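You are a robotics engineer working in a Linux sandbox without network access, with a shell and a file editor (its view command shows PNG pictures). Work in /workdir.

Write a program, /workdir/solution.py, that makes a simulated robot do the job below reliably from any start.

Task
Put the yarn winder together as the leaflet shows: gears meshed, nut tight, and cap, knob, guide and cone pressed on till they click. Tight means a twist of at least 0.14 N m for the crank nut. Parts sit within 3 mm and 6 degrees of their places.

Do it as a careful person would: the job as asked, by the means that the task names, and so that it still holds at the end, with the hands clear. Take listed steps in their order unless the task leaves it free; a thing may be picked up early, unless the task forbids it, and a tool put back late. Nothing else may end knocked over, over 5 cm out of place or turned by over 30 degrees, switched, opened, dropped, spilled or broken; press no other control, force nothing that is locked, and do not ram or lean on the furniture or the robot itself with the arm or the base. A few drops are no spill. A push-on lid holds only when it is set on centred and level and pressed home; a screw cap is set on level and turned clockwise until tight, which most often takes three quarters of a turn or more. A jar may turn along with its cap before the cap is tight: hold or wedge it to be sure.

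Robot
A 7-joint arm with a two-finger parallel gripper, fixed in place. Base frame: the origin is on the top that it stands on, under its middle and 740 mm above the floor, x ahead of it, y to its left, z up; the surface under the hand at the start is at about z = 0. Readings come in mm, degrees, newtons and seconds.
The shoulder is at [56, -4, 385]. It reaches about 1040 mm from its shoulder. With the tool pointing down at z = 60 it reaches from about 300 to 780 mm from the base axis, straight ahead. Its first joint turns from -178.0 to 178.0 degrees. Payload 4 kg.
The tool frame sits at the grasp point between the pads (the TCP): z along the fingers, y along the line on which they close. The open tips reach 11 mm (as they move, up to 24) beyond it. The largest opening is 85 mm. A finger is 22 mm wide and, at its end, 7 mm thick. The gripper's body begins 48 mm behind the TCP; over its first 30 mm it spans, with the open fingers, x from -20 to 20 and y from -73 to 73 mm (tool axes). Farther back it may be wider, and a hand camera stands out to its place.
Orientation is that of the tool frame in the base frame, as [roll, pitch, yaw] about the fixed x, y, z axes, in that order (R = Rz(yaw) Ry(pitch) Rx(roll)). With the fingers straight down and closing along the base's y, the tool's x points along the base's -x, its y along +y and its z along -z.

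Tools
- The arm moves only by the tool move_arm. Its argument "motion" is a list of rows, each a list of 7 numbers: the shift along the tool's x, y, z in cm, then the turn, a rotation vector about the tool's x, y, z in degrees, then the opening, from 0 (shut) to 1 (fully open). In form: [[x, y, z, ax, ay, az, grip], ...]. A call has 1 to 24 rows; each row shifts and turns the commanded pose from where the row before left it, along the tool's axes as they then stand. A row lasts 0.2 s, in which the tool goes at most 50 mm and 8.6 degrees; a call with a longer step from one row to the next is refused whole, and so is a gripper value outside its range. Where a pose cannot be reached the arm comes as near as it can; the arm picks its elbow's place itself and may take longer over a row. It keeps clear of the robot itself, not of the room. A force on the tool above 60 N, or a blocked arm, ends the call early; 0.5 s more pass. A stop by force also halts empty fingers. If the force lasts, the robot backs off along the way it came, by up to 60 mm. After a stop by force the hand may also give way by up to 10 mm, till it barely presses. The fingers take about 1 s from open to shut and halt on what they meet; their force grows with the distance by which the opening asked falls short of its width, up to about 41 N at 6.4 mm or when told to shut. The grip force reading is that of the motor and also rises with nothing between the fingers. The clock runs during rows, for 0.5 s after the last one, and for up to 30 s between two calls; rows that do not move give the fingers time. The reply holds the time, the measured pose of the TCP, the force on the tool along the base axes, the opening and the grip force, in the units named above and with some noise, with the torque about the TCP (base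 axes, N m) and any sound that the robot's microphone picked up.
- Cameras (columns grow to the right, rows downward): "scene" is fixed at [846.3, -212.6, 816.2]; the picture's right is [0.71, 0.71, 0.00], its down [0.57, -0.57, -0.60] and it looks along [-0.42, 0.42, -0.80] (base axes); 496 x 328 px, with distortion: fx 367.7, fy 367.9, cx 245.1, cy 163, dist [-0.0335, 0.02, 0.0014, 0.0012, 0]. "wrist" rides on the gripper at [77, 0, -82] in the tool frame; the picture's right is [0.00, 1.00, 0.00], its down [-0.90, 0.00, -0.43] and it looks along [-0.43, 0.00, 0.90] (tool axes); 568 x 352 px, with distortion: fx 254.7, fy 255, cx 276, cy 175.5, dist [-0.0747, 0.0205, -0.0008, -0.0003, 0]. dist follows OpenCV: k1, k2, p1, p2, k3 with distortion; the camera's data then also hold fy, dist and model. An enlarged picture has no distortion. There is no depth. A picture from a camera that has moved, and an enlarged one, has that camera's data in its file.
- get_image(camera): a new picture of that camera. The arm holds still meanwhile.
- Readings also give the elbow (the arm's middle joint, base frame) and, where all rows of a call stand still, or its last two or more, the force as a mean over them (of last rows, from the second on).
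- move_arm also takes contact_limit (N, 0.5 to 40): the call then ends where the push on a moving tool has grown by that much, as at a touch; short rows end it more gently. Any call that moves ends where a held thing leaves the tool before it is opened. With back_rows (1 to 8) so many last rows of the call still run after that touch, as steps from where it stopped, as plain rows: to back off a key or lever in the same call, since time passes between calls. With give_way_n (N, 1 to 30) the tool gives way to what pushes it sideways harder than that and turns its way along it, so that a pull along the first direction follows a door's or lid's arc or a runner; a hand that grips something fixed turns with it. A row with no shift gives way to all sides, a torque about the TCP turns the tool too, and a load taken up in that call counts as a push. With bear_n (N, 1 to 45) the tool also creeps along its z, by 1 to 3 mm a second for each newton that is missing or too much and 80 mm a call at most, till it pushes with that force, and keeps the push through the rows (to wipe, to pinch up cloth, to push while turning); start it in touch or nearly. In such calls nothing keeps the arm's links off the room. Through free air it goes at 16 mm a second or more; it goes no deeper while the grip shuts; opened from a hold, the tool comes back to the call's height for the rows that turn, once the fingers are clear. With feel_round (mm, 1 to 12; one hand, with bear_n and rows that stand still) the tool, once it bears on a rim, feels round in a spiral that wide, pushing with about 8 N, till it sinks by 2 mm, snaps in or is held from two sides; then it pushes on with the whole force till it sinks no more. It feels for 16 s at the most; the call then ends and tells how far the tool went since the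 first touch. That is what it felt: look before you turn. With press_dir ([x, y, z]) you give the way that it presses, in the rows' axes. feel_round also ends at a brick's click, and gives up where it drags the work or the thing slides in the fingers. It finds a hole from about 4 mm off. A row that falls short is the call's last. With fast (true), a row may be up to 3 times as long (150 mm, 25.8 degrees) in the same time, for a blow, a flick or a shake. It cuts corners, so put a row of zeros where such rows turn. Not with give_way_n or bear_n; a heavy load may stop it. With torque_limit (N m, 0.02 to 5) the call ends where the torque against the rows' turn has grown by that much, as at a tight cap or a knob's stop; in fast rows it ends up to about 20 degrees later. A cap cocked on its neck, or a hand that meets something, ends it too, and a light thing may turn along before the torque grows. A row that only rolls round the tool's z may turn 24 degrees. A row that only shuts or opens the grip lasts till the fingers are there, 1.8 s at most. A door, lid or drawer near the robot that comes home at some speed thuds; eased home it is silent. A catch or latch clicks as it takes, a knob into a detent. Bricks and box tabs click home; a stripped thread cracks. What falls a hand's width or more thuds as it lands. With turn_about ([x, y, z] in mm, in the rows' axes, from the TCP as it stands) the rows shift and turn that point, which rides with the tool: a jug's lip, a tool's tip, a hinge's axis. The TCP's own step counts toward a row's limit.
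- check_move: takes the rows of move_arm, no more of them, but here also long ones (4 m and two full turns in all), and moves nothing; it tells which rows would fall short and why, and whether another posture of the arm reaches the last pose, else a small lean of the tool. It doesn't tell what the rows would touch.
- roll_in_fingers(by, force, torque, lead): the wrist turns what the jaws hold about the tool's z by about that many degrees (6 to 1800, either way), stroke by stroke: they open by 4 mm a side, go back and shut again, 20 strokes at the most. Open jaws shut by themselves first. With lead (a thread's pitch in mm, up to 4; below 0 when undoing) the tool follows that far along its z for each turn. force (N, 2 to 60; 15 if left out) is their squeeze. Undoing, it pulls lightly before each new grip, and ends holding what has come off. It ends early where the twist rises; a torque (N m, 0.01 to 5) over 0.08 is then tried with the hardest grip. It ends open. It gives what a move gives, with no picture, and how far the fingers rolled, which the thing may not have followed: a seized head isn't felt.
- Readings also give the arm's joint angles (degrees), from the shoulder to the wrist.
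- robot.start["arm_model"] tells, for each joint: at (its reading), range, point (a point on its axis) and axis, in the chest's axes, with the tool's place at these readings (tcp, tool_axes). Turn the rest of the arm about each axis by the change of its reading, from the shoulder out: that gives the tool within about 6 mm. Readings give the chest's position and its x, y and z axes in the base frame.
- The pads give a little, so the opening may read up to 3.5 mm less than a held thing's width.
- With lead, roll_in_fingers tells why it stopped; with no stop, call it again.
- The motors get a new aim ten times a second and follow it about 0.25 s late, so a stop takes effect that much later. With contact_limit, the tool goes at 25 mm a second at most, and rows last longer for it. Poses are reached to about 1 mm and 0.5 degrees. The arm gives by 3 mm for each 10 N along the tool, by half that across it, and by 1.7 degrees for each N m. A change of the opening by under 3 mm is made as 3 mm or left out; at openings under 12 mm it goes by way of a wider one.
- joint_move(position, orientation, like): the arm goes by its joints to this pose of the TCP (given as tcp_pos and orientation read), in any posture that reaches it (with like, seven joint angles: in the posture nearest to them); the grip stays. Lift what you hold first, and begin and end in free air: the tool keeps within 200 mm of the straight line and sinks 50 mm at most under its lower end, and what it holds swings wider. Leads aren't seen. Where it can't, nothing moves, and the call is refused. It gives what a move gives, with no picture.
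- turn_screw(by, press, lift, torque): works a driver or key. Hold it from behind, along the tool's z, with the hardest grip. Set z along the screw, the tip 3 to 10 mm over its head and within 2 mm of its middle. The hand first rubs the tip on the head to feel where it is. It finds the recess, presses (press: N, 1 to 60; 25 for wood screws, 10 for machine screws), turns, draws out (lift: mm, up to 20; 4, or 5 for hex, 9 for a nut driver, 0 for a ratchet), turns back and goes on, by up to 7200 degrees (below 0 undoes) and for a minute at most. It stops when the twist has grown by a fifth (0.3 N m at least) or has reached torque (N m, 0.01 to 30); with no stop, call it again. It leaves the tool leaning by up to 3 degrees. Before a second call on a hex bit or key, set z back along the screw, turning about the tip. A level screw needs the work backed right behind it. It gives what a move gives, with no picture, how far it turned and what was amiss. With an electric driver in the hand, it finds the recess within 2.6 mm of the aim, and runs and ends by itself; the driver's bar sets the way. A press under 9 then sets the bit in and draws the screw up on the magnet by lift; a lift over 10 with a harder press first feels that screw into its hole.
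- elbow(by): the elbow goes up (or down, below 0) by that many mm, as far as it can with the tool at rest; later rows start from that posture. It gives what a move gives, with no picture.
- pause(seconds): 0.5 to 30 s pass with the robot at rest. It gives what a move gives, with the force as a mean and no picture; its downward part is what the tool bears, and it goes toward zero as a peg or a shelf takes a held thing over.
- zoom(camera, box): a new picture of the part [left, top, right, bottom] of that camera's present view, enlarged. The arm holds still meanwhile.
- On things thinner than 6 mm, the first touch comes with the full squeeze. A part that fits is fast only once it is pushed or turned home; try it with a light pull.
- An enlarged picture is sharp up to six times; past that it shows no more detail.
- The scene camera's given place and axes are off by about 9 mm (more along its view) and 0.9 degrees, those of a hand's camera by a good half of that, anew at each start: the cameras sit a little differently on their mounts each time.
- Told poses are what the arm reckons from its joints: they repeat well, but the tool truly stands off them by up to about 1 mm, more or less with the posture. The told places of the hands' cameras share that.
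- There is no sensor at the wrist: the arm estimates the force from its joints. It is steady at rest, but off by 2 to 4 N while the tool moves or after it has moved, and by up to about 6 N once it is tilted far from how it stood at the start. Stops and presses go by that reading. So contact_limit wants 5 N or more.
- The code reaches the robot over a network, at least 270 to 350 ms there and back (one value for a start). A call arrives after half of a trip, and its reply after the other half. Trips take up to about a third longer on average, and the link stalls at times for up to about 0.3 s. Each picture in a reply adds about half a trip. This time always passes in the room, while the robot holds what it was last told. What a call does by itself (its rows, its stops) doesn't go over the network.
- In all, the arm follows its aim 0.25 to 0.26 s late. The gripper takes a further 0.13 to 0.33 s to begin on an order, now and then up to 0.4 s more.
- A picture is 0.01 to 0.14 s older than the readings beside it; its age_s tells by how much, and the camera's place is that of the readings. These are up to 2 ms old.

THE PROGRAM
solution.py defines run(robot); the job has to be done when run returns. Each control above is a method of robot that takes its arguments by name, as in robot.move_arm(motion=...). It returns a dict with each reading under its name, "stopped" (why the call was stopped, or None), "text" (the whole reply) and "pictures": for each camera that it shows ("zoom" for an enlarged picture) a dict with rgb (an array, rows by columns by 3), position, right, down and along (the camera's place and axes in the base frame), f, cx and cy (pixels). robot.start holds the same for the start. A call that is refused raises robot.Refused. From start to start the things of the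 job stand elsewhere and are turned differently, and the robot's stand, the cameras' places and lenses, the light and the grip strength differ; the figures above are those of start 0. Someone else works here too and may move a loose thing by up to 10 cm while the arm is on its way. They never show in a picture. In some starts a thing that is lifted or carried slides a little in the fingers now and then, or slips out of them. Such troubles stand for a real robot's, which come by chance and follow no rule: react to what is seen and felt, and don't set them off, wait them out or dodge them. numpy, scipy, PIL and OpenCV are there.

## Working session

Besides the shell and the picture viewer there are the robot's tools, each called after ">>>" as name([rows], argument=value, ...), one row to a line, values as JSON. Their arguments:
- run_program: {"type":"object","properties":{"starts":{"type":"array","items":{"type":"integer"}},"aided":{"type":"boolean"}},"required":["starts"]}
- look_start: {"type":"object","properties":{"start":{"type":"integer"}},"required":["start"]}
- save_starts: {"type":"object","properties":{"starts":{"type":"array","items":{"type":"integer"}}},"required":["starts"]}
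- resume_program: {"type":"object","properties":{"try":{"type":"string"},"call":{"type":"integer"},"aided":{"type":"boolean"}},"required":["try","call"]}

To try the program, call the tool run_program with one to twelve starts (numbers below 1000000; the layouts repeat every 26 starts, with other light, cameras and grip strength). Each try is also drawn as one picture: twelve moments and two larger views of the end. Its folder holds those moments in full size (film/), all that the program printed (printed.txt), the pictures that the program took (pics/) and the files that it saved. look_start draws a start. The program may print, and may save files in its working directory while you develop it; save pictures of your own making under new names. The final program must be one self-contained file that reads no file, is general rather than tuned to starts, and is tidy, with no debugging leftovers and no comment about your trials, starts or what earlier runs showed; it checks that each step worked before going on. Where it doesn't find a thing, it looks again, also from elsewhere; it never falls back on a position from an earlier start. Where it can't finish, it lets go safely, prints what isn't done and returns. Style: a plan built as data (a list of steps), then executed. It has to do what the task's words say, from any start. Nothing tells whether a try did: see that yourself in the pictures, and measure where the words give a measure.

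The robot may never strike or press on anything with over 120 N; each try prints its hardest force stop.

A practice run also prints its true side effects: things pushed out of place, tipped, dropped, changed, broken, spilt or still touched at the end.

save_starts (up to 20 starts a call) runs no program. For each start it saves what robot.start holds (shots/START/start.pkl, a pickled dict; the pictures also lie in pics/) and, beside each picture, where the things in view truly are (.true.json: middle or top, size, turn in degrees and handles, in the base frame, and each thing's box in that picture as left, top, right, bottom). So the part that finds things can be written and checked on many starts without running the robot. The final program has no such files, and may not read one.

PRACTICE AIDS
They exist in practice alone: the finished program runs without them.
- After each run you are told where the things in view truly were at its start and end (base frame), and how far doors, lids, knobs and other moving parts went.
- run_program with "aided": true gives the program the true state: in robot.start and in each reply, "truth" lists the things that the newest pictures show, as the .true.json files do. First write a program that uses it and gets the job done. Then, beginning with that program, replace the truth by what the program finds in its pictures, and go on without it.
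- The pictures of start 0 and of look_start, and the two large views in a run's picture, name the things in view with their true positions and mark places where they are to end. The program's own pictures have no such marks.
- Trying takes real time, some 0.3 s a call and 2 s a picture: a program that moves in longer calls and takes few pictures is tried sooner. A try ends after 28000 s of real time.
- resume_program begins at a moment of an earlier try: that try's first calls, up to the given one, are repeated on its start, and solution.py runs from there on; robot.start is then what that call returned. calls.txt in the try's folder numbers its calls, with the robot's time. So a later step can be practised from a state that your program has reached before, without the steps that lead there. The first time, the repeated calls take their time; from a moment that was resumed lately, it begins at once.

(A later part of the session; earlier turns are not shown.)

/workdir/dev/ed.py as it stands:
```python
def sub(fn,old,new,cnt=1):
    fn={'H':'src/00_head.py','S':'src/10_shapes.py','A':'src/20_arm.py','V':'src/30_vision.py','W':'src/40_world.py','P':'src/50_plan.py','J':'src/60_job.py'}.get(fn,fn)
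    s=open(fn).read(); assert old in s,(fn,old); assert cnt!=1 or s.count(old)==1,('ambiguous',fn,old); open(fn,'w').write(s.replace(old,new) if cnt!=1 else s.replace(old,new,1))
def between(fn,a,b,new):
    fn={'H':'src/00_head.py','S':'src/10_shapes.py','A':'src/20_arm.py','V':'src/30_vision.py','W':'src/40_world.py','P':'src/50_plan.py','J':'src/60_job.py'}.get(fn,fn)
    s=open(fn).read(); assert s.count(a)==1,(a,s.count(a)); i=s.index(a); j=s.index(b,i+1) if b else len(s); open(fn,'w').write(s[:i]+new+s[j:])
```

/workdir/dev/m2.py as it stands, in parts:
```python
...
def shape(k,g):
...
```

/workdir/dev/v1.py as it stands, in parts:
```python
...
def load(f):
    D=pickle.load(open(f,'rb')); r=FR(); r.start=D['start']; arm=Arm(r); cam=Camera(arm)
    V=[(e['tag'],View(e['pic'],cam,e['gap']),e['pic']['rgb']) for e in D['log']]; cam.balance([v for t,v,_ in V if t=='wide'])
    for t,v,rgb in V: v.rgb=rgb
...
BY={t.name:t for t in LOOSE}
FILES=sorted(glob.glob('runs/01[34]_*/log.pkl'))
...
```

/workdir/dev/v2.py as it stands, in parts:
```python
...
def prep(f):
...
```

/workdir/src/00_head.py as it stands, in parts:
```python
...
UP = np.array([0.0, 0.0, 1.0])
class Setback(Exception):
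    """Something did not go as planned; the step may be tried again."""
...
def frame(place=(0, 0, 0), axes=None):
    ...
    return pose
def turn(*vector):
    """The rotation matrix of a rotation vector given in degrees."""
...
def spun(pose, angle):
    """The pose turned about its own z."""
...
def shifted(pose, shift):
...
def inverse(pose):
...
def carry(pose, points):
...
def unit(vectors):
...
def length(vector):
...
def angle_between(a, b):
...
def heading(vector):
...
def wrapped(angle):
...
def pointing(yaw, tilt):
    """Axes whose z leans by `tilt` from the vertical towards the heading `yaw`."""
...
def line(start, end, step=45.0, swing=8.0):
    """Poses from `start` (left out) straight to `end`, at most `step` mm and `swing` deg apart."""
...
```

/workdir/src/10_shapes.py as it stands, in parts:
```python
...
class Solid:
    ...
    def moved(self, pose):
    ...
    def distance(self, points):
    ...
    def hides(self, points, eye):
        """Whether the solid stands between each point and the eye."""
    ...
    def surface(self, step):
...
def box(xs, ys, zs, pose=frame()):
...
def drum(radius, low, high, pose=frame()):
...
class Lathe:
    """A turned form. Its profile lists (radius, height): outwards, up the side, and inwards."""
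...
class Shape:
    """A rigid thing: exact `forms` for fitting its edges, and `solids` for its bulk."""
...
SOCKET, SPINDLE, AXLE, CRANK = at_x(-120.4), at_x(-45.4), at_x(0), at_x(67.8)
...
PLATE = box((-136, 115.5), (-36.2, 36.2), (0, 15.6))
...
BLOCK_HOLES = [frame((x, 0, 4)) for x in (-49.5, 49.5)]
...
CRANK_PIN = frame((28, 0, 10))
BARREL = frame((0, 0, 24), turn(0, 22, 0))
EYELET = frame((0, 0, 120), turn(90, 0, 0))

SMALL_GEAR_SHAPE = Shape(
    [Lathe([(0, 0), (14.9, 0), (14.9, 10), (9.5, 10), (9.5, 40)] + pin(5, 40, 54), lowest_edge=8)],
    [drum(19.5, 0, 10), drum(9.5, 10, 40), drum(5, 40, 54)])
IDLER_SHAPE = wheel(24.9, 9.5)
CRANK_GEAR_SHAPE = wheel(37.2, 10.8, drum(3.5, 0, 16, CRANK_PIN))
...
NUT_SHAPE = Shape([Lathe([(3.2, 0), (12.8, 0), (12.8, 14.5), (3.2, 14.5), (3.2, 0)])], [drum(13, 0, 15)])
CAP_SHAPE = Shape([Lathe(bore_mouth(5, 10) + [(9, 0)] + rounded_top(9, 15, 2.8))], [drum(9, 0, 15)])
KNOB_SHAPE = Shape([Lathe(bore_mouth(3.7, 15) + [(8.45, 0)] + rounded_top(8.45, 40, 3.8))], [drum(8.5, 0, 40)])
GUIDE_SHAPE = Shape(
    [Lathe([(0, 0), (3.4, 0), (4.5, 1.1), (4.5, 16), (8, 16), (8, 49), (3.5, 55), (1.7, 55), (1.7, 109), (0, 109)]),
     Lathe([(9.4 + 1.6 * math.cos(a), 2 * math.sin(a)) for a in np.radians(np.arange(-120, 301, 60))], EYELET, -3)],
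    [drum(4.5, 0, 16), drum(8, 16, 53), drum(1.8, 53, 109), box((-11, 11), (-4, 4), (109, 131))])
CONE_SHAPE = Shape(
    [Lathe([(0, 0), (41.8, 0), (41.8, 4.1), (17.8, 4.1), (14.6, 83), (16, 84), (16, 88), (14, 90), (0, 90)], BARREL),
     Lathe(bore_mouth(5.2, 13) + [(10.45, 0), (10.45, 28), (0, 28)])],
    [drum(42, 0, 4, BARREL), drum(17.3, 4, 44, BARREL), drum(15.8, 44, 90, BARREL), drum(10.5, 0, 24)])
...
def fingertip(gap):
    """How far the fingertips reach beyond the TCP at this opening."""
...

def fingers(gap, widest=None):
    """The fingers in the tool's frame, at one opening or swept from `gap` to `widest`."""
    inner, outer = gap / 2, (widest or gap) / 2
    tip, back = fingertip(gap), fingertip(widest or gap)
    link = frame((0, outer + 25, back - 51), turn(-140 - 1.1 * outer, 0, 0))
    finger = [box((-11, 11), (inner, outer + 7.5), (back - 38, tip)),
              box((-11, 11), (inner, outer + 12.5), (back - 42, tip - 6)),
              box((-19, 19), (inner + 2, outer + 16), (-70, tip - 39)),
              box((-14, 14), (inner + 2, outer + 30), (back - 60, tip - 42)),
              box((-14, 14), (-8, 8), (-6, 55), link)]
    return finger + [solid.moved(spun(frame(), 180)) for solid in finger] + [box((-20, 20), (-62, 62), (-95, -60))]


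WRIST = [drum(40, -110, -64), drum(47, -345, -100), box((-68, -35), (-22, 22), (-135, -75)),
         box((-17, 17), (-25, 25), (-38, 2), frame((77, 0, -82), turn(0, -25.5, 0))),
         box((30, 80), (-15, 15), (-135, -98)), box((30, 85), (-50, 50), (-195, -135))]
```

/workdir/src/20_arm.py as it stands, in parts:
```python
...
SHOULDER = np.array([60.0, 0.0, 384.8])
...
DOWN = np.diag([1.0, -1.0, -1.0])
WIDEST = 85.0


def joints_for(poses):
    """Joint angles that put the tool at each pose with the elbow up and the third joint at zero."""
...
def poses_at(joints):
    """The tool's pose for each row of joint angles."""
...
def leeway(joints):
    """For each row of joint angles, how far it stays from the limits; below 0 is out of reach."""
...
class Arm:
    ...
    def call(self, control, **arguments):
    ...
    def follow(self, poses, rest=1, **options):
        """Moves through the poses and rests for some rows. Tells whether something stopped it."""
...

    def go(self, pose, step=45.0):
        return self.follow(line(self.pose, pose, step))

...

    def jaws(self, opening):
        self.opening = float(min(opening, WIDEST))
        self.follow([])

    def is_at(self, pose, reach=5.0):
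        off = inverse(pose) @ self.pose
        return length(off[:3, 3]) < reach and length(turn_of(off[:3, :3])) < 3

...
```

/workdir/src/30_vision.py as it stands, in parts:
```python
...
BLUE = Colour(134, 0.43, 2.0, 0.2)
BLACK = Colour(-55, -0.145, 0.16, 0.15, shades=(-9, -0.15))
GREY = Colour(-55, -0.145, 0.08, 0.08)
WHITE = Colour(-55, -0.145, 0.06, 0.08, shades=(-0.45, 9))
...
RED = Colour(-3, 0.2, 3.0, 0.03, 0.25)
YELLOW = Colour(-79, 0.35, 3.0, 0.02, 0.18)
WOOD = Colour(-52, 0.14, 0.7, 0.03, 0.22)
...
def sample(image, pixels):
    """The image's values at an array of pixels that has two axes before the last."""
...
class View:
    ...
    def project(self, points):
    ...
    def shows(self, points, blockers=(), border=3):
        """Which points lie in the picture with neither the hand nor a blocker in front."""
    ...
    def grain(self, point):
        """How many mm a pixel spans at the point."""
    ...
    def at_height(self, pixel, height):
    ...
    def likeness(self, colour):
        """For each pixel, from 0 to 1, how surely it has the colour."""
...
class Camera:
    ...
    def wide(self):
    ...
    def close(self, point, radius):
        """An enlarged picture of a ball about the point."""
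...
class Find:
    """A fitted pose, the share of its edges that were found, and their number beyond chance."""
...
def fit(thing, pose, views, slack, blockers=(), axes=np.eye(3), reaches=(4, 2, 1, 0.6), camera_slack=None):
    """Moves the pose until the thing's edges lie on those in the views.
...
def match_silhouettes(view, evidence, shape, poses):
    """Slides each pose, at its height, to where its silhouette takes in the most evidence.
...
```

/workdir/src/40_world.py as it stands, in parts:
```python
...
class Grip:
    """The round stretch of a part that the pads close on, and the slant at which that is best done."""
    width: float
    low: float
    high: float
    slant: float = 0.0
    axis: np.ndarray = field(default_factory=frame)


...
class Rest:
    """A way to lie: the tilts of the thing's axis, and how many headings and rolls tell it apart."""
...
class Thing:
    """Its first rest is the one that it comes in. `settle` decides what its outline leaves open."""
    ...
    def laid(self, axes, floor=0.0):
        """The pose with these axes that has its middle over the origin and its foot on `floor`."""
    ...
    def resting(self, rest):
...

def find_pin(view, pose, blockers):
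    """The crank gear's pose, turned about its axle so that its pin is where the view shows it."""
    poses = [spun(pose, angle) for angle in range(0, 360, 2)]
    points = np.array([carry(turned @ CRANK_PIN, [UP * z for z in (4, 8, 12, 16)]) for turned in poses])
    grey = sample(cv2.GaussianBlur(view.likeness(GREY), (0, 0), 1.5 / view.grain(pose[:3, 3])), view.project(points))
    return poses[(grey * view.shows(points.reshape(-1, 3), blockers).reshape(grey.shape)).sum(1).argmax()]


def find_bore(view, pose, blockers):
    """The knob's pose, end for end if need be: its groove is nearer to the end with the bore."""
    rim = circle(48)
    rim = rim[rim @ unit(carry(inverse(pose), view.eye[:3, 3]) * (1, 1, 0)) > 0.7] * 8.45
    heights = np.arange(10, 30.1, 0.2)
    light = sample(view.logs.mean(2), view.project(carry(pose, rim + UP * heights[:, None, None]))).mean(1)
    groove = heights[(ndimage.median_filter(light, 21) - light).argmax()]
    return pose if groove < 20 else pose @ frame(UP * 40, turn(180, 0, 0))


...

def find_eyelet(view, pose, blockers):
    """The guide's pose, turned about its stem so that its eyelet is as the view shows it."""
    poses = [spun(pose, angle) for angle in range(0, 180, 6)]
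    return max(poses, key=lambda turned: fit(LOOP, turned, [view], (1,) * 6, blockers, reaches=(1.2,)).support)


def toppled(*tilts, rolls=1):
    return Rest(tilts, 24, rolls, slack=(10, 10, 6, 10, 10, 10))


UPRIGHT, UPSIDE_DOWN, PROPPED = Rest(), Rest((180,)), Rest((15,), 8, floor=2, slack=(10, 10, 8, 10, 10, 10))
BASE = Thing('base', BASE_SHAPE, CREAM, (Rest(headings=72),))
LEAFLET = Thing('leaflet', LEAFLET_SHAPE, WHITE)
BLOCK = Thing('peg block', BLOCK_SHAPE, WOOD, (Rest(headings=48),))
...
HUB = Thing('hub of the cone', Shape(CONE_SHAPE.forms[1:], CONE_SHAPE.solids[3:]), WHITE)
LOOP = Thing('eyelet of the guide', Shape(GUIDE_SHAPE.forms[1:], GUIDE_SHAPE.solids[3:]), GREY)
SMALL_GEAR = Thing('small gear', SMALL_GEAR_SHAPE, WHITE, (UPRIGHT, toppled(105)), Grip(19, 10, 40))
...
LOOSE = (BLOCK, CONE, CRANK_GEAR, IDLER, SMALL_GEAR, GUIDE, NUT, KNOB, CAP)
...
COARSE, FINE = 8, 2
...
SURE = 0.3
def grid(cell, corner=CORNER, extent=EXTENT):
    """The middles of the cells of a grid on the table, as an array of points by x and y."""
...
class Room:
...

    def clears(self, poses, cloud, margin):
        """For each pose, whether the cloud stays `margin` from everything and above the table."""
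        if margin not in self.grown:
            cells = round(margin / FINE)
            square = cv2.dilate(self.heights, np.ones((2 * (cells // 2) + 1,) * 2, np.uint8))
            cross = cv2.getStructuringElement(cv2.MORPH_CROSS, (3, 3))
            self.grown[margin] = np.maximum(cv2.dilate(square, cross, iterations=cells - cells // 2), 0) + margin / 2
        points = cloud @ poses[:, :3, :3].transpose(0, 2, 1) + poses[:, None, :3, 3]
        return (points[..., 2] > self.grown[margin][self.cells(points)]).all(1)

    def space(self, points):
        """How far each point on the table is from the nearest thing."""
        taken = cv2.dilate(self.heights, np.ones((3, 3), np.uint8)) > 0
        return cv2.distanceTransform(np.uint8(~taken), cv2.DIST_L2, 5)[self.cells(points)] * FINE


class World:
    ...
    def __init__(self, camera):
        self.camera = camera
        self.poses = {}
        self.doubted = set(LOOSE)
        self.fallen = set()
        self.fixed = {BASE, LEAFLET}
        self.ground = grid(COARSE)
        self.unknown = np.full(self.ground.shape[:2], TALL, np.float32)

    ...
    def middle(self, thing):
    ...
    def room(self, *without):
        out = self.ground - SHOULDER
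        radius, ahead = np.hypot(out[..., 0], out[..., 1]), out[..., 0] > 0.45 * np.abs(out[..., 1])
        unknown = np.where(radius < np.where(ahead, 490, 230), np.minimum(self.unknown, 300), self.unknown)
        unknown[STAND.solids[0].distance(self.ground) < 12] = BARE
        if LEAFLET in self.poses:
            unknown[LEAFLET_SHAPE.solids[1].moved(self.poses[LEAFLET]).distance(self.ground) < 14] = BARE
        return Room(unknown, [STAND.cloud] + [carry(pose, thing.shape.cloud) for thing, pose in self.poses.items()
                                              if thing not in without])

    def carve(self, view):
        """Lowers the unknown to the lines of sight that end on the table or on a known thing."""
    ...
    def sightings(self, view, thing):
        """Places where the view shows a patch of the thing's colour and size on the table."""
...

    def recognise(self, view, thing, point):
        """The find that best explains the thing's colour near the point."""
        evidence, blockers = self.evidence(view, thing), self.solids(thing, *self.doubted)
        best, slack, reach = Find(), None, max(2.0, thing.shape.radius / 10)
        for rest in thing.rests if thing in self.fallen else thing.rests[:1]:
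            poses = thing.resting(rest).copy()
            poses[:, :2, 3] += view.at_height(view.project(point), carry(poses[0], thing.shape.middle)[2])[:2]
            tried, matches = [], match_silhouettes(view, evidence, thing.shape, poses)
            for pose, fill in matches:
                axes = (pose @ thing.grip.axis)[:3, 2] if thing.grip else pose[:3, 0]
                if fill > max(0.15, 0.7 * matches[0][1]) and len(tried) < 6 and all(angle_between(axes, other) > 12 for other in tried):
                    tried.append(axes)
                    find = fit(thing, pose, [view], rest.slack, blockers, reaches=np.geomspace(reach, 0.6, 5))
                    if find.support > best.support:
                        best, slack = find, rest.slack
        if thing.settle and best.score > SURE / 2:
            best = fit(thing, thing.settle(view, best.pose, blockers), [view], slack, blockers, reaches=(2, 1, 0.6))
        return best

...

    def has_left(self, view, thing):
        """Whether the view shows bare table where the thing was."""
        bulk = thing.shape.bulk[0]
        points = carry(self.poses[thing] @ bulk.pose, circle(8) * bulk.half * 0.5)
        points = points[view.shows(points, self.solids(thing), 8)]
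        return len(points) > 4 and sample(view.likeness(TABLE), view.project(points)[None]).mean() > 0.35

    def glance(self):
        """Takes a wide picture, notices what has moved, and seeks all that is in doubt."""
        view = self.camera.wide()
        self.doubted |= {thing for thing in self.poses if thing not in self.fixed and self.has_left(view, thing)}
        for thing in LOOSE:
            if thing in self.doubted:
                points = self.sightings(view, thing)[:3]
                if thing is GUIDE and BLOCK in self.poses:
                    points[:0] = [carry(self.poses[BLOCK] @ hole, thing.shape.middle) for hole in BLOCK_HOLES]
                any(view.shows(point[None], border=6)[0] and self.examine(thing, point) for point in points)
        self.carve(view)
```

```bash
cd /workdir && python - <<'E'
import sys; sys.path.insert(0,'dev')
from ed import *
# shapes
sub('S',"EYELET = frame((0, 0, 120), turn(90, 0, 0))\n","EYELET = np.array([(8.8 * math.sin(a), 0.9 * a, 119.9 - 8.8 * math.cos(a)) for a in np.linspace(0, 8, 40)])\n")
between('S',"GUIDE_SHAPE = Shape(","CONE_SHAPE =",'''GUIDE_SHAPE = Shape(
    [Lathe([(0, 0), (3.4, 0), (4.5, 1.1), (4.5, 16), (8, 16), (8, 49), (3.5, 55), (1.7, 55), (1.7, 109), (0, 109)])],
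    [drum(4.5, 0, 16), drum(8, 16, 53), drum(1.8, 53, 109), box((-11, 11), (-1, 8), (109, 131))])
''')
between('S',"def fingers(gap, widest=None):","WRIST = ",'''def fingers(gap):
    """The fingers at this opening, in the tool's frame; the first four solids are their tips."""
    half, tip = gap / 2, fingertip(gap)
    link = frame((0, half + 25, tip - 51), turn(-140 - 1.1 * half, 0, 0))
    finger = [box((-11, 11), (half, half + 7.5), (tip - 38, tip)),
              box((-11, 11), (half, half + 12.5), (tip - 42, tip - 6)),
              box((-19, 19), (half + 2, half + 16), (-70, tip - 39)),
              box((-14, 14), (half + 2, half + 30), (tip - 60, tip - 42)),
              box((-14, 14), (-8, 8), (-6, 55), link)]
    both = [solid.moved(spun(frame(), angle)) for solid in finger for angle in (0, 180)]
    return both + [box((-20, 20), (-62, 62), (-95, -60))]


''')
# world
between('W',"def find_pin(view, pose, blockers):","def find_bore",'''def find_spin(marks, view, pose, blockers):
    """The pose, turned about its z so that the marks lie where the view shows bare metal."""
    poses = [spun(pose, angle) for angle in range(0, 360, 2)]
    points = np.array([carry(turned, marks) for turned in poses])
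    metal = sample(cv2.GaussianBlur(view.likeness(GREY), (0, 0), 1.5 / view.grain(pose[:3, 3])), view.project(points))
    return poses[(metal * view.shows(points.reshape(-1, 3), blockers).reshape(metal.shape)).sum(1).argmax()]


''')
between('W',"def find_eyelet","def toppled",'')
between('W',"LOOP = Thing(","LOOSE =",'''SMALL_GEAR = Thing('small gear', SMALL_GEAR_SHAPE, WHITE, (UPRIGHT, toppled(105)), Grip(19, 18, 40))
IDLER = Thing('idler gear', IDLER_SHAPE, YELLOW, (UPRIGHT, PROPPED), Grip(19, 12.5, 24))
CRANK_GEAR = Thing('crank gear', CRANK_GEAR_SHAPE, RED, (UPRIGHT, PROPPED), Grip(21.6, 12.5, 24),
                   functools.partial(find_spin, carry(CRANK_PIN, np.outer((4, 8, 12, 16), UP))))
NUT = Thing('crank nut', NUT_SHAPE, BLACK, (UPRIGHT, toppled(90)), Grip(26, 2.5, 15))
CAP = Thing('axle cap', CAP_SHAPE, BLUE, (UPRIGHT, toppled(90), UPSIDE_DOWN), Grip(18, 2.2, 13))
KNOB = Thing('crank knob', KNOB_SHAPE, WOOD, (Rest((90,), 36), UPRIGHT), Grip(17, 10, 37, 63), find_bore)
GUIDE = Thing('yarn guide', GUIDE_SHAPE, BLACK, (Rest(floor=4, slack=(10, 10, 0.5, 1, 1, 10)), toppled(90)),
              Grip(16, 23, 49, 54), functools.partial(find_spin, EYELET))
CONE = Thing('winding cone', CONE_SHAPE, WHITE, (toppled(107, 92, 77, rolls=4),), Grip(34, 8, 70, 63, BARREL), find_hub)
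''')
sub('W','''    """The round stretch of a part that the pads close on, and the slant at which that is best done."""''',
 '''    """The round stretch of a part that the pads may close on, and the best slant of the hand to it."""''')
between('W',"    def clears(self, poses, cloud, margin):","    def space",'''    def clears(self, poses, cloud, aside, above):
        """For each pose, whether the cloud keeps these distances beside and above everything."""
        if aside not in self.grown:
            cells = round(aside / FINE)
            square = cv2.dilate(self.heights, np.ones((2 * (cells // 2) + 1,) * 2, np.uint8))
            cross = cv2.getStructuringElement(cv2.MORPH_CROSS, (3, 3))
            self.grown[aside] = np.maximum(cv2.dilate(square, cross, iterations=cells - cells // 2), 0)
        points = np.float32(cloud) @ np.float32(poses[:, :3, :3].transpose(0, 2, 1)) + np.float32(poses[:, None, :3, 3])
        return (points[..., 2] > self.grown[aside][self.cells(points)] + above).all(1)

''')
sub('W',"out[..., 0] > 0.45 * np.abs(out[..., 1])","out[..., 0] > 0.25 * np.abs(out[..., 1])")
sub('W',"        self.fallen = set()\n","        self.fallen = set()\n        self.decoys = []\n")
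between('W',"    def recognise(self","    def has_left",'''    def floor_under(self, view, thing, point):
        """The height of the surface that a fallen thing lies on, if the view shows it at the point."""
        tops = [0.0]
        for other in (self.fixed | {BLOCK}) & set(self.poses) - {LEAFLET}:
            bulk = other.shape.bulk[0].moved(self.poses[other])
            top = bulk.corners[:, 2].max()
            if bulk.distance(view.at_height(view.project(point), top + 10) - UP * 11) < 0:
                tops.append(top)
        return max(tops) if thing in self.fallen else 0.0

    def recognise(self, view, thing, point):
        """The find that best explains the thing's colour near the point."""
        evidence, blockers = self.evidence(view, thing), self.solids(thing, *self.doubted)
        best, slack, reach = Find(), None, max(2.0, thing.shape.radius / 10)
        for rest in thing.rests if thing in self.fallen else thing.rests[:1]:
            poses = thing.resting(rest).copy()
            poses[:, 2, 3] += self.floor_under(view, thing, point)
            poses[:, :2, 3] += view.at_height(view.project(point), carry(poses[0], thing.shape.middle)[2])[:2]
            tried, matches = [], match_silhouettes(view, evidence, thing.shape, poses)
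            for pose, fill in matches:
                axis = (pose @ thing.grip.axis)[:3, 2] if thing.grip else pose[:3, 0]
                is_new = all(angle_between(axis, other) > 12 for other in tried)
                if is_new and len(tried) < 6 and fill > max(0.15, 0.7 * matches[0][1]):
                    tried.append(axis)
                    find = fit(thing, pose, [view], rest.slack, blockers, reaches=np.geomspace(reach, 0.6, 5))
                    if find.support > best.support:
                        best, slack = find, rest.slack
        if thing.settle and best.score > SURE / 2:
            best = fit(thing, thing.settle(view, best.pose, blockers), [view], slack, blockers, reaches=(2, 1, 0.6))
        return best

    def examine(self, thing, point):
        """Takes a close picture at the point and tells whether the thing is there; notes its pose."""
        find = self.recognise(self.camera.close(point, 1.25 * thing.shape.radius + 12), thing, point)
        if find.score > SURE:
            self.poses[thing] = find.pose
            self.doubted.discard(thing)
        return find.score > SURE

''')
between('W',"    def glance(self):",None,'''    def glance(self):
        """Takes a wide picture, notices what has moved, and seeks all that is in doubt."""
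        view = self.camera.wide()
        self.doubted |= {thing for thing in self.poses if thing not in self.fixed and self.has_left(view, thing)}
        for thing in LOOSE:
            if thing in self.doubted:
                points = self.sightings(view, thing)
                if thing is GUIDE and BLOCK in self.poses:
                    points[:0] = [carry(self.poses[BLOCK] @ hole, thing.shape.middle) for hole in BLOCK_HOLES]
                points = [point for point in points if view.shows(point[None], border=6)[0]]
                points.sort(key=lambda point: sum(length(point - decoy) < 25 for decoy in self.decoys))
                any(self.examine(thing, point) for point in points[:3])
        self.carve(view)
''')
between('A',"    def go(self","    def jaws",'''    def go(self, *poses):
        """Goes straight to each of the poses in turn. Tells whether something stopped it."""
        return self.follow([between for a, b in zip([self.pose, *poses], poses) for between in line(a, b, 30.0)])

    def feel(self, pose, force, step=2.5):
        """Goes slowly towards the pose. Tells whether it ended at a touch."""
        return self.follow(line(self.pose, pose, step, 3.0), rest=0, contact_limit=force)

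    def bear(self, force, idle):
        """Shifts the aim so that the hand presses straight down with the force; `idle` is the reading in free air."""
        axes = self.pose[:3, :3]
        shift = axes @ (GIVE * ((self.force - idle - UP * force) @ axes))
        self.follow(line(self.pose, shifted(self.pose, shift), 1.5), rest=2)

''')
between('A',"    def is_at(self",None,'''    def swing(self, joints):
        """Goes by the joints into this posture. Tells whether something stopped it."""
        pose = poses_at(joints)[0]
        angles = Rotation.from_matrix(pose[:3, :3]).as_euler('xyz', degrees=True)
        return bool(self.call('joint_move', position=pose[:3, 3].tolist(), orientation=angles.tolist(),
                              like=joints.tolist())['stopped'])
''')
sub('A',"WIDEST = 85.0\n","WIDEST = 85.0\nGIVE = np.array([0.15, 0.15, 0.3])\n")
E
cat > src/50_plan.py <<'E'


# ------------------------------------------------------------------------------------- planning

STANDOFF = 55.0
PLAY = 9.0
WIDE_BERTH = (16, 14)
SIGHT = turn(0, -15, 0) @ UP
LOOK_AXES = np.array([pointing(yaw, tilt) @ turn(0, 0, roll) @ DOWN for tilt in (0, 15, 30, 45, 60)
                      for yaw in range(0, 360, 30 if tilt else 360) for roll in range(0, 360, 20)])


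@functools.cache
def hand_clouds(gap):
    """Points on the fingertips, and points on the rest of the hand, in the tool's frame."""
    solids = fingers(gap) + WRIST
    clouds = [np.vstack([solid.surface(step) for solid in some]) for some, step in ((solids[:4], 4), (solids[4:], 10))]
    return [cloud[np.min([solid.distance(cloud) for solid in solids], 0) > -1] for cloud in clouds]


@functools.cache
def grasps(part):
    """Tool poses in the part's frame that grip it, with their slants to its axis and their costs."""
    grip, found = part.grip, []
    tip = fingertip(grip.width)
    axis = np.outer(np.arange(grip.low, grip.high, 0.5), UP)
    for slant, depth, rise in itertools.product((0, 18, 36, 45, 54, 63, 72, 90, 108, 126), (0, 2, 4, 8, 13), (0, 4, 10)):
        axes = turn(0, slant, 0) @ DOWN
        height = grip.low + rise - depth * axes[2, 2] + 11 * abs(axes[2, 0])
        pose = frame(UP * height, axes) @ frame(UP * (depth - tip))
        across, _, along = carry(inverse(pose), axis).T
        held = (np.abs(across) < 10) & (along < tip - 1) & (along > tip - 36)
        if held.sum() >= 12 and (slant or not depth):
            cost = 0.25 * abs(slant - grip.slant) + 0.3 * rise + max(0, 20 - held.sum() / 2)
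            cost += max(0, 0.2 * grip.width + 3 - (tip - along[held]).mean())
            for flip, price in ((180, 0), (0, 25)) if slant else ((0, 0),):
                found += [(spun(grip.axis, angle) @ spun(pose, flip), slant, cost + price) for angle in range(0, 360, 15)]
    return [np.array(column) for column in zip(*found)]


def strain(poses):
    """How awkward it is for the arm to work at each pose; infinite where it cannot."""
    costs = np.full(len(poses), np.inf)
    tilts = np.degrees(np.arccos(np.clip(-poses[:, 2, 2], -1, 1)))
    poses, tilts = poses[tilts < 80], tilts[(chosen := tilts < 80)]
    if chosen.any():
        raised = poses + frame(UP * 60) - frame()
        spare = np.min([leeway(joints_for(some)) for some in (poses, poses @ frame(-UP * STANDOFF), raised)], 0)
        costs[chosen] = np.where(spare < 0, np.inf, np.maximum(15 - spare, 0) + (tilts / 16) ** 2 + 30 * np.abs(poses[:, 2, 1]))
    return costs


def effort(poses, joints):
    """The cost of the time that the arm takes from these joint angles to each pose."""
    return 0.05 * np.abs(joints_for(poses) - joints).max(1)


def crowding(poses, opening, room):
    """How close the open hand comes to other things at each pose; infinite where it may touch."""
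    tips, body = hand_clouds(opening)
    costs = np.zeros(len(poses))
    for cloud, aside, above, price in ((tips, 2, 1.3, np.inf), (body, 8, 5, np.inf), (body - UP * STANDOFF, 8, 5, np.inf),
                                       (tips, 4, 1.3, 25), (tips, 8, 1.3, 8), (body, 16, 12, 10)):
        left = np.isfinite(costs)
        costs[left] += np.where(room.clears(poses[left], cloud, aside, above), 0, price)
    return costs


def fouling(part, holds):
    """Infinite for each hold in which the open hand would meet the part itself."""
    costs = np.zeros(len(holds))
    for cloud, margin in zip(hand_clouds(part.grip.width + PLAY), (1.2, 6)):
        points = cloud[cloud[:, 2] > -170] @ holds[:, :3, :3].transpose(0, 2, 1) + holds[:, None, :3, 3]
        for solid in part.shape.solids:
            costs[solid.distance(points).min(1, initial=np.inf) < margin] = np.inf
    return costs


def cheapest(costs, further, count=1):
    """The `count` least of the finite sums of `costs` and `further(indices)`, as indices and sums.

    `further` is slow and never below zero, so it is reckoned only as far as it can matter.
    """
    order = np.argsort(costs)[:np.isfinite(costs).sum()]
    sums = np.full(len(costs), np.inf)
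    for start in range(0, len(order), 100):
        batch = order[start:start + 100]
        if (sums <= costs[batch[0]]).sum() >= count:
            break
        sums[batch] = costs[batch] + further(batch)
    best = np.argsort(sums)[:min(count, np.isfinite(sums).sum())]
    return best, sums[best]


@dataclass
class Transfer:
    """How to hold a part (the tool's pose in the part's frame), and the pose to bring the part to."""
    hold: np.ndarray
    target: np.ndarray
    cost: float


def picks(part, pose, room, joints, most_slant=180):
    """The best holds in which the part can be taken where it is, and their costs."""
    holds, slants, costs = grasps(part)
    poses = pose @ holds
    costs = np.where(slants > most_slant, np.inf, costs + strain(poses) + effort(poses, joints))
    best, costs = cheapest(costs, lambda some: crowding(poses[some], part.grip.width + PLAY, room), 240)
    return holds[best], costs + fouling(part, holds[best])


def transfer(part, pose, holds, costs, targets, wishes, room):
    """The best pair of a hold and a target for the part at `pose`, or None."""
    holds, costs = holds[np.isfinite(costs)], costs[np.isfinite(costs)]
    if not len(holds) or not len(targets):
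        return None
    poses = (targets @ holds[:, None]).reshape(-1, 4, 4)
    totals = (costs[:, None] + wishes).ravel() + strain(poses)
    starts = np.repeat(joints_for(pose @ holds), len(targets), 0)
    best, totals = cheapest(totals, lambda some: effort(poses[some], starts[some])
                            + crowding(poses[some], part.grip.width + PLAY, room))
    return Transfer(holds[best[0] // len(targets)], targets[best[0] % len(targets)], totals[0]) if len(best) else None


def parking(part, near, room):
    """Poses in which the part can be left on free table and taken up again easily, and their costs."""
    spots = grid(16, SHOULDER[:2] - (300, 700), (1000, 1400)).reshape(-1, 3)
    spare = room.space(spots) - part.shape.radius
    costs = (0.03 * np.linalg.norm(spots - near, axis=1) + 0.4 * np.maximum(80 - spare, 0)
             + 0.3 * np.maximum(np.abs(np.linalg.norm(spots - SHOULDER * (1, 1, 0), axis=1) - 490) - 80, 0))
    costs[spare < 25] = np.inf
    targets, wishes = [], []
    for _ in range(2):
        spot, cost = spots[costs.argmin()], costs.min()
        costs[np.linalg.norm(spots - spot, axis=1) < 120] = np.inf
        for rank, rest in enumerate(rest for rest in part.rests if not rest.floor):
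            tilt = rest.tilts[0]
            for away, roll in itertools.product(range(-135, 181, 45) if tilt % 180 else (0,), range(0, 360, 15)):
                axes = pointing(heading(SHOULDER - spot) + away, tilt) @ turn(0, 0, roll) @ part.grip.axis[:3, :3].T
                targets.append(shifted(part.laid(axes), spot))
                wishes.append(cost + 60 * rank + 0.2 * abs(away))
    return np.array(targets), np.array(wishes)


def viewpoint(point, distance, wish, camera, joints, room, blockers):
    """The best pose from which to look at the point; `wish` prices the ways back to the camera and the joints."""
    axes = np.tile(LOOK_AXES, (3, 1, 1))
    stretch = np.repeat([1.0, 1.25, 1.6], len(LOOK_AXES))
    eyes = point - axes @ SIGHT * distance * stretch[:, None]
    poses = np.tile(frame(), (len(axes), 1, 1))
    poses[:, :3, :3], poses[:, :3, 3] = axes, eyes - axes @ camera.place[:3, 3]
    costs = strain(poses) + effort(poses, joints) + 40 * (stretch - 1) + wish(-axes @ SIGHT, joints_for(poses))
    cloud = np.vstack(hand_clouds(45))

    def further(some):
        hidden = np.any([solid.hides(eyes[some], point + UP * 4) for solid in blockers], 0)
        return 60 * hidden + np.where(room.clears(poses[some], cloud, 24, 24), 0, np.inf)

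    best, _ = cheapest(costs, further)
    if not len(best):
        raise Setback('there is no place to look from')
    return poses[best[0]]


def sweep(start, end, step=1.5):
    """Joint angles from `start` to `end`, at most `step` apart."""
    return np.linspace(start, end, 2 + int(np.abs(end - start).max() / step))


def route(start, joints, goal, cloud, room):
    """The lowest clear way: poses to pass before going by the joints, and poses to pass after that."""
    ends = []
    for pose in (start, goal):
        raised = np.array([shifted(pose, UP * rise) for rise in range(0, 330, 10)])
        ends.append(raised[room.clears(raised, cloud, *WIDE_BERTH).argmax()])
    for pull, rise in itertools.product((0, 0.5, 1), (0, 20, 45, 80, 130, 200, 280)):
        level = min(end[2, 3] for end in ends) + rise
        highs = [shifted(end, UP * max(0, level - end[2, 3])) for end in ends]
        outs = [(high[:3, 3] - SHOULDER) * (1, 1, 0) for high in highs]
        inner = [shifted(high, pull * (unit(out) * 430 - out)) for high, out in zip(highs, outs)]
        legs = np.array([pose for high, near in zip(highs, inner) for pose in [high] + line(high, near, 20)])
        first, last = joints_for(inner)
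        stays = length(inner[0][:3, 3] - start[:3, 3]) < 1
        way = np.vstack([legs, poses_at(sweep(joints if stays else first, last))])
        if leeway(joints_for(legs)).min() > -4 and room.clears(way, cloud, *WIDE_BERTH).all():
            return [] if stays else [highs[0], inner[0]], [inner[1], highs[1], goal]
    raise Setback('there is no clear way for the hand')
E
cat > dev/v4.py <<'E'
# offline planner check on survey data
import sys; sys.path.insert(0,'dev')
from v2 import *
import v1
exec(open('src/50_plan.py').read(),v1.__dict__); from v1 import *
def world(f):
    D,cam,V,W,wides=prep(f); c='out/cachew_'+f[9:16]+'.pkl'
    if os.path.exists(c):
        P,W.unknown=pickle.load(open(c,'rb')); W.poses.update({BY[n]:p for n,p in P.items()}); W.doubted=set(); return D,cam,W
    for th in LOOSE:
        best=Find()
        if th is BLOCK:
            for v in wides:
                for p in W.sightings(v,th):
                    if length(p-D['truth']['yarn guide']['centre'])<120: best=max(best,W.recognise(v,th,p),key=lambda a:a.score)
        elif th.name in D['truth']:
            for v in [v for t,v,_ in V if t==th.name]+wides:
                p=np.array(D['truth'][th.name]['centre'])
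                if v.shows(p[None])[0] and best.score<.25: best=max(best,W.recognise(v,th,p),key=lambda a:a.score)
            if best.score<.25 and th is not CONE: best=Find(frame(p*(1,1,0)+UP*th.rests[0].floor))
        if best.pose is not None: W.poses[th]=best.pose; W.doubted.discard(th)
    for v in wides: W.carve(v)
    pickle.dump(({t.name:p for t,p in W.poses.items() if t in LOOSE},W.unknown),open(c,'wb'))
    return D,cam,W
SE=[(SMALL_GEAR,SPINDLE@frame(UP*18),0),(IDLER,AXLE@frame(UP*18),0),(CRANK_GEAR,CRANK@frame(UP*18),0),(NUT,CRANK@frame(UP*48.7),0),(CAP,AXLE@frame(UP*43.2),45),(KNOB,None,80),(GUIDE,SOCKET@frame(UP*16.7),80),(CONE,SPINDLE@frame(UP*58),100)]
def tl(p): return round(angle_between(p[:3,2],-UP))
if __name__=='__main__':
  ims=[]
  for f in FILES:
    D,cam,W=world(f); out=[]; t0=time.time(); J=np.array([30,30,0,90,0,60,0.])
    h=W.room().heights; ims.append(cv2.applyColorMap(np.uint8(np.clip(np.where(h<0,0,np.sqrt(np.maximum(h,0))*11+30),0,255)),cv2.COLORMAP_TURBO)[100:740,200:1000][::-2,::-2])
    if CONE in W.poses and PLATE.moved(W.poses[BASE]).distance(carry(W.poses[CONE],CONE.shape.cloud)*(1,1,0)+UP*5).min()<8:
        room=W.room(CONE); T=transfer(CONE,W.poses[CONE],*picks(CONE,W.poses[CONE],room,J),*parking(CONE,W.middle(CONE),room),room)
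        out.append('ASIDE '+(f'{T.cost:.0f}' if T else 'FAIL'))
        if T: W.poses[CONE]=T.target
    for th,pl,ms in SE:
        seat=W.poses[BASE]@pl if pl is not None else W.poses[CRANK_GEAR]@CRANK_PIN
        tg=np.array([spun(seat,a) for a in range(0,360,15)]); a=np.abs(wrapped(np.arange(0,360,15)+(45 if th is CRANK_GEAR else 0)))
        wi={CRANK_GEAR:a*.2,GUIDE:np.where(a%180,40,a/30)}.get(th,a*0.)
        s=th.name.split()[-1][:4]+':'
        if th not in W.poses: out.append(s+'?'); W.poses[th]=seat; continue
        for k in range(2):
            room=W.room(th); pose=W.poses[th]
            T=transfer(th,pose,*picks(th,pose,room,J,ms),tg,wi,room)
            if T: s+=f'{T.cost:.0f}({tl(pose@T.hold)},{tl(T.target@T.hold)})'; break
            R=transfer(th,pose,*picks(th,pose,room,J),*parking(th,W.middle(th),room),room)
            if not R: s+='FAIL'; break
            s+=f'R{R.cost:.0f}({tl(pose@R.hold)})>'; W.poses[th]=R.target
        W.poses[th]=T.target if T else seat; out.append(s)
    print(f[14:16],' '.join(out),f'{time.time()-t0:.0f}s',flush=True)
  mont(ims,4,'out/a.png')
E
export OMP_NUM_THREADS=1; time python dev/v4.py
```

```text
52 gear:R51(36)>4(0,0) gear:FAIL gear:22(0,0) nut:14(0,0) cap:25(0,0) knob:50(18,72) guid:46(45,45) cone:116(58,75) 8s
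53 gear:4(0,0) gear:24(0,0) gear:19(0,0) nut:R49(36)>13(0,0) cap:76(18,18) knob:R33(0)>R26(0)> guid:34(45,45) cone:51(36,53) 4s
54 ASIDE 53 gear:2(0,0) gear:23(0,0) gear:16(0,0) nut:14(0,0) cap:21(0,0) knob:74(36,54) guid:25(36,36) cone:78(46,79) 3s
55 gear:4(0,0) gear:21(0,0) gear:17(0,0) nut:13(0,0) cap:24(0,0) knob:FAIL guid:34(36,36) cone:64(51,60) 3s
56 gear:3(0,0) gear:14(0,0) gear:28(0,0) nut:29(0,0) cap:13(0,0) knob:R36(0)>R24(18)> guid:48(45,45) cone:52(17,69) 3s
57 gear:2(0,0) gear:22(0,0) gear:R84(36)>17(0,0) nut:R33(18)>13(0,0) cap:61(18,18) knob:R87(36)>R26(0)> guid:46(45,45) cone:34(35,51) 6s
58 gear:3(0,0) gear:35(0,0) gear:22(0,0) nut:13(0,0) cap:24(0,0) knob:63(18,72) guid:41(35,36) cone:82(50,71) 3s
59 gear:2(0,0) gear:R37(18)>22(0,0) gear:18(0,0) nut:15(0,0) cap:28(0,0) knob:R36(0)>R26(0)> guid:63(36,36) cone:83(42,75) 4s
60 ASIDE 40 gear:FAIL gear:21(0,0) gear:18(0,0) nut:14(0,0) cap:22(0,0) knob:R42(15)>46(18,72) guid:49(37,36) cone:47(35,68) 4s
61 ASIDE 39 gear:2(0,0) gear:22(0,0) gear:21(0,0) nut:13(0,0) cap:29(0,0) knob:R44(18)>83(36,54) guid:29(45,45) cone:41(38,51) 5s
62 gear:9(0,0) gear:22(0,0) gear:17(0,0) nut:15(0,0) cap:21(0,0) knob:R29(0)>R21(18)> guid:48(36,36) cone:55(17,71) 4s
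63 gear:17(0,0) gear:23(0,0) gear:17(0,0) nut:13(0,0) cap:23(0,0) knob:62(18,72) guid:44(37,36) cone:41(35,51) 3s
65 ASIDE 35 gear:8(0,0) gear:R61(18)>23(0,0) gear:20(0,0) nut:26(0,0) cap:24(0,0) knob:61(36,54) guid:40(36,36) cone:61(38,79) 4s
66 ASIDE 42 gear:4(0,0) gear:13(0,0) gear:R67(18)>17(0,0) nut:15(0,0) cap:26(0,0) knob:42(27,63) guid:43(45,45) cone:73(53,75) 4s
67 ASIDE FAIL gear:4(0,0) gear:23(0,0) gear:19(0,0) nut:13(0,0) cap:37(0,0) knob:53(27,63) guid:31(36,36) cone:FAIL 3s
68 gear:4(0,0) gear:22(0,0) gear:R57(18)>20(0,0) nut:15(0,0) cap:30(0,0) knob:41(27,63) guid:43(45,45) cone:FAIL 3s
69 gear:3(0,0) gear:R58(18)>25(0,0) gear:30(0,0) nut:14(0,0) cap:25(0,0) knob:R27(18)>R21(18)> guid:46(37,36) cone:37(35,51) 4s
70 ASIDE 50 gear:4(0,0) gear:22(0,0) gear:22(0,0) nut:13(0,0) cap:21(0,0) knob:R24(18)>75(36,54) guid:34(37,36) cone:61(53,54) 5s
71 gear:3(0,0) gear:R68(36)>15(0,0) gear:16(0,0) nut:13(0,0) cap:16(0,0) knob:R28(0)>77(27,63) guid:40(36,36) cone:50(48,54) 3s
73 ASIDE 46 gear:3(0,0) gear:24(0,0) gear:21(0,0) nut:17(0,0) cap:22(0,0) knob:R39(0)>R26(0)> guid:57(36,36) cone:57(46,65) 6s
74 ASIDE 44 gear:2(0,0) gear:23(0,0) gear:29(0,0) nut:15(0,0) cap:22(0,0) knob:43(27,63) guid:42(45,45) cone:54(46,65) 5s
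75 gear:4(0,0) gear:34(0,0) gear:31(0,0) nut:R34(18)>16(0,0) cap:37(18,18) knob:R37(0)>83(27,63) guid:47(37,36) cone:54(44,42) 5s
76 ASIDE 48 gear:4(0,0) gear:R62(18)>23(0,0) gear:R86(36)>23(0,0) nut:19(0,0) cap:25(0,0) knob:58(36,54) guid:41(45,45) cone:78(46,75) 5s
77 gear:2(0,0) gear:R57(18)>24(0,0) gear:27(0,0) nut:14(0,0) cap:22(0,0) knob:FAIL guid:107(36,36) cone:57(7,79) 3s
real	3m0.466s
user	2m57.533s
sys	0m2.667s
```

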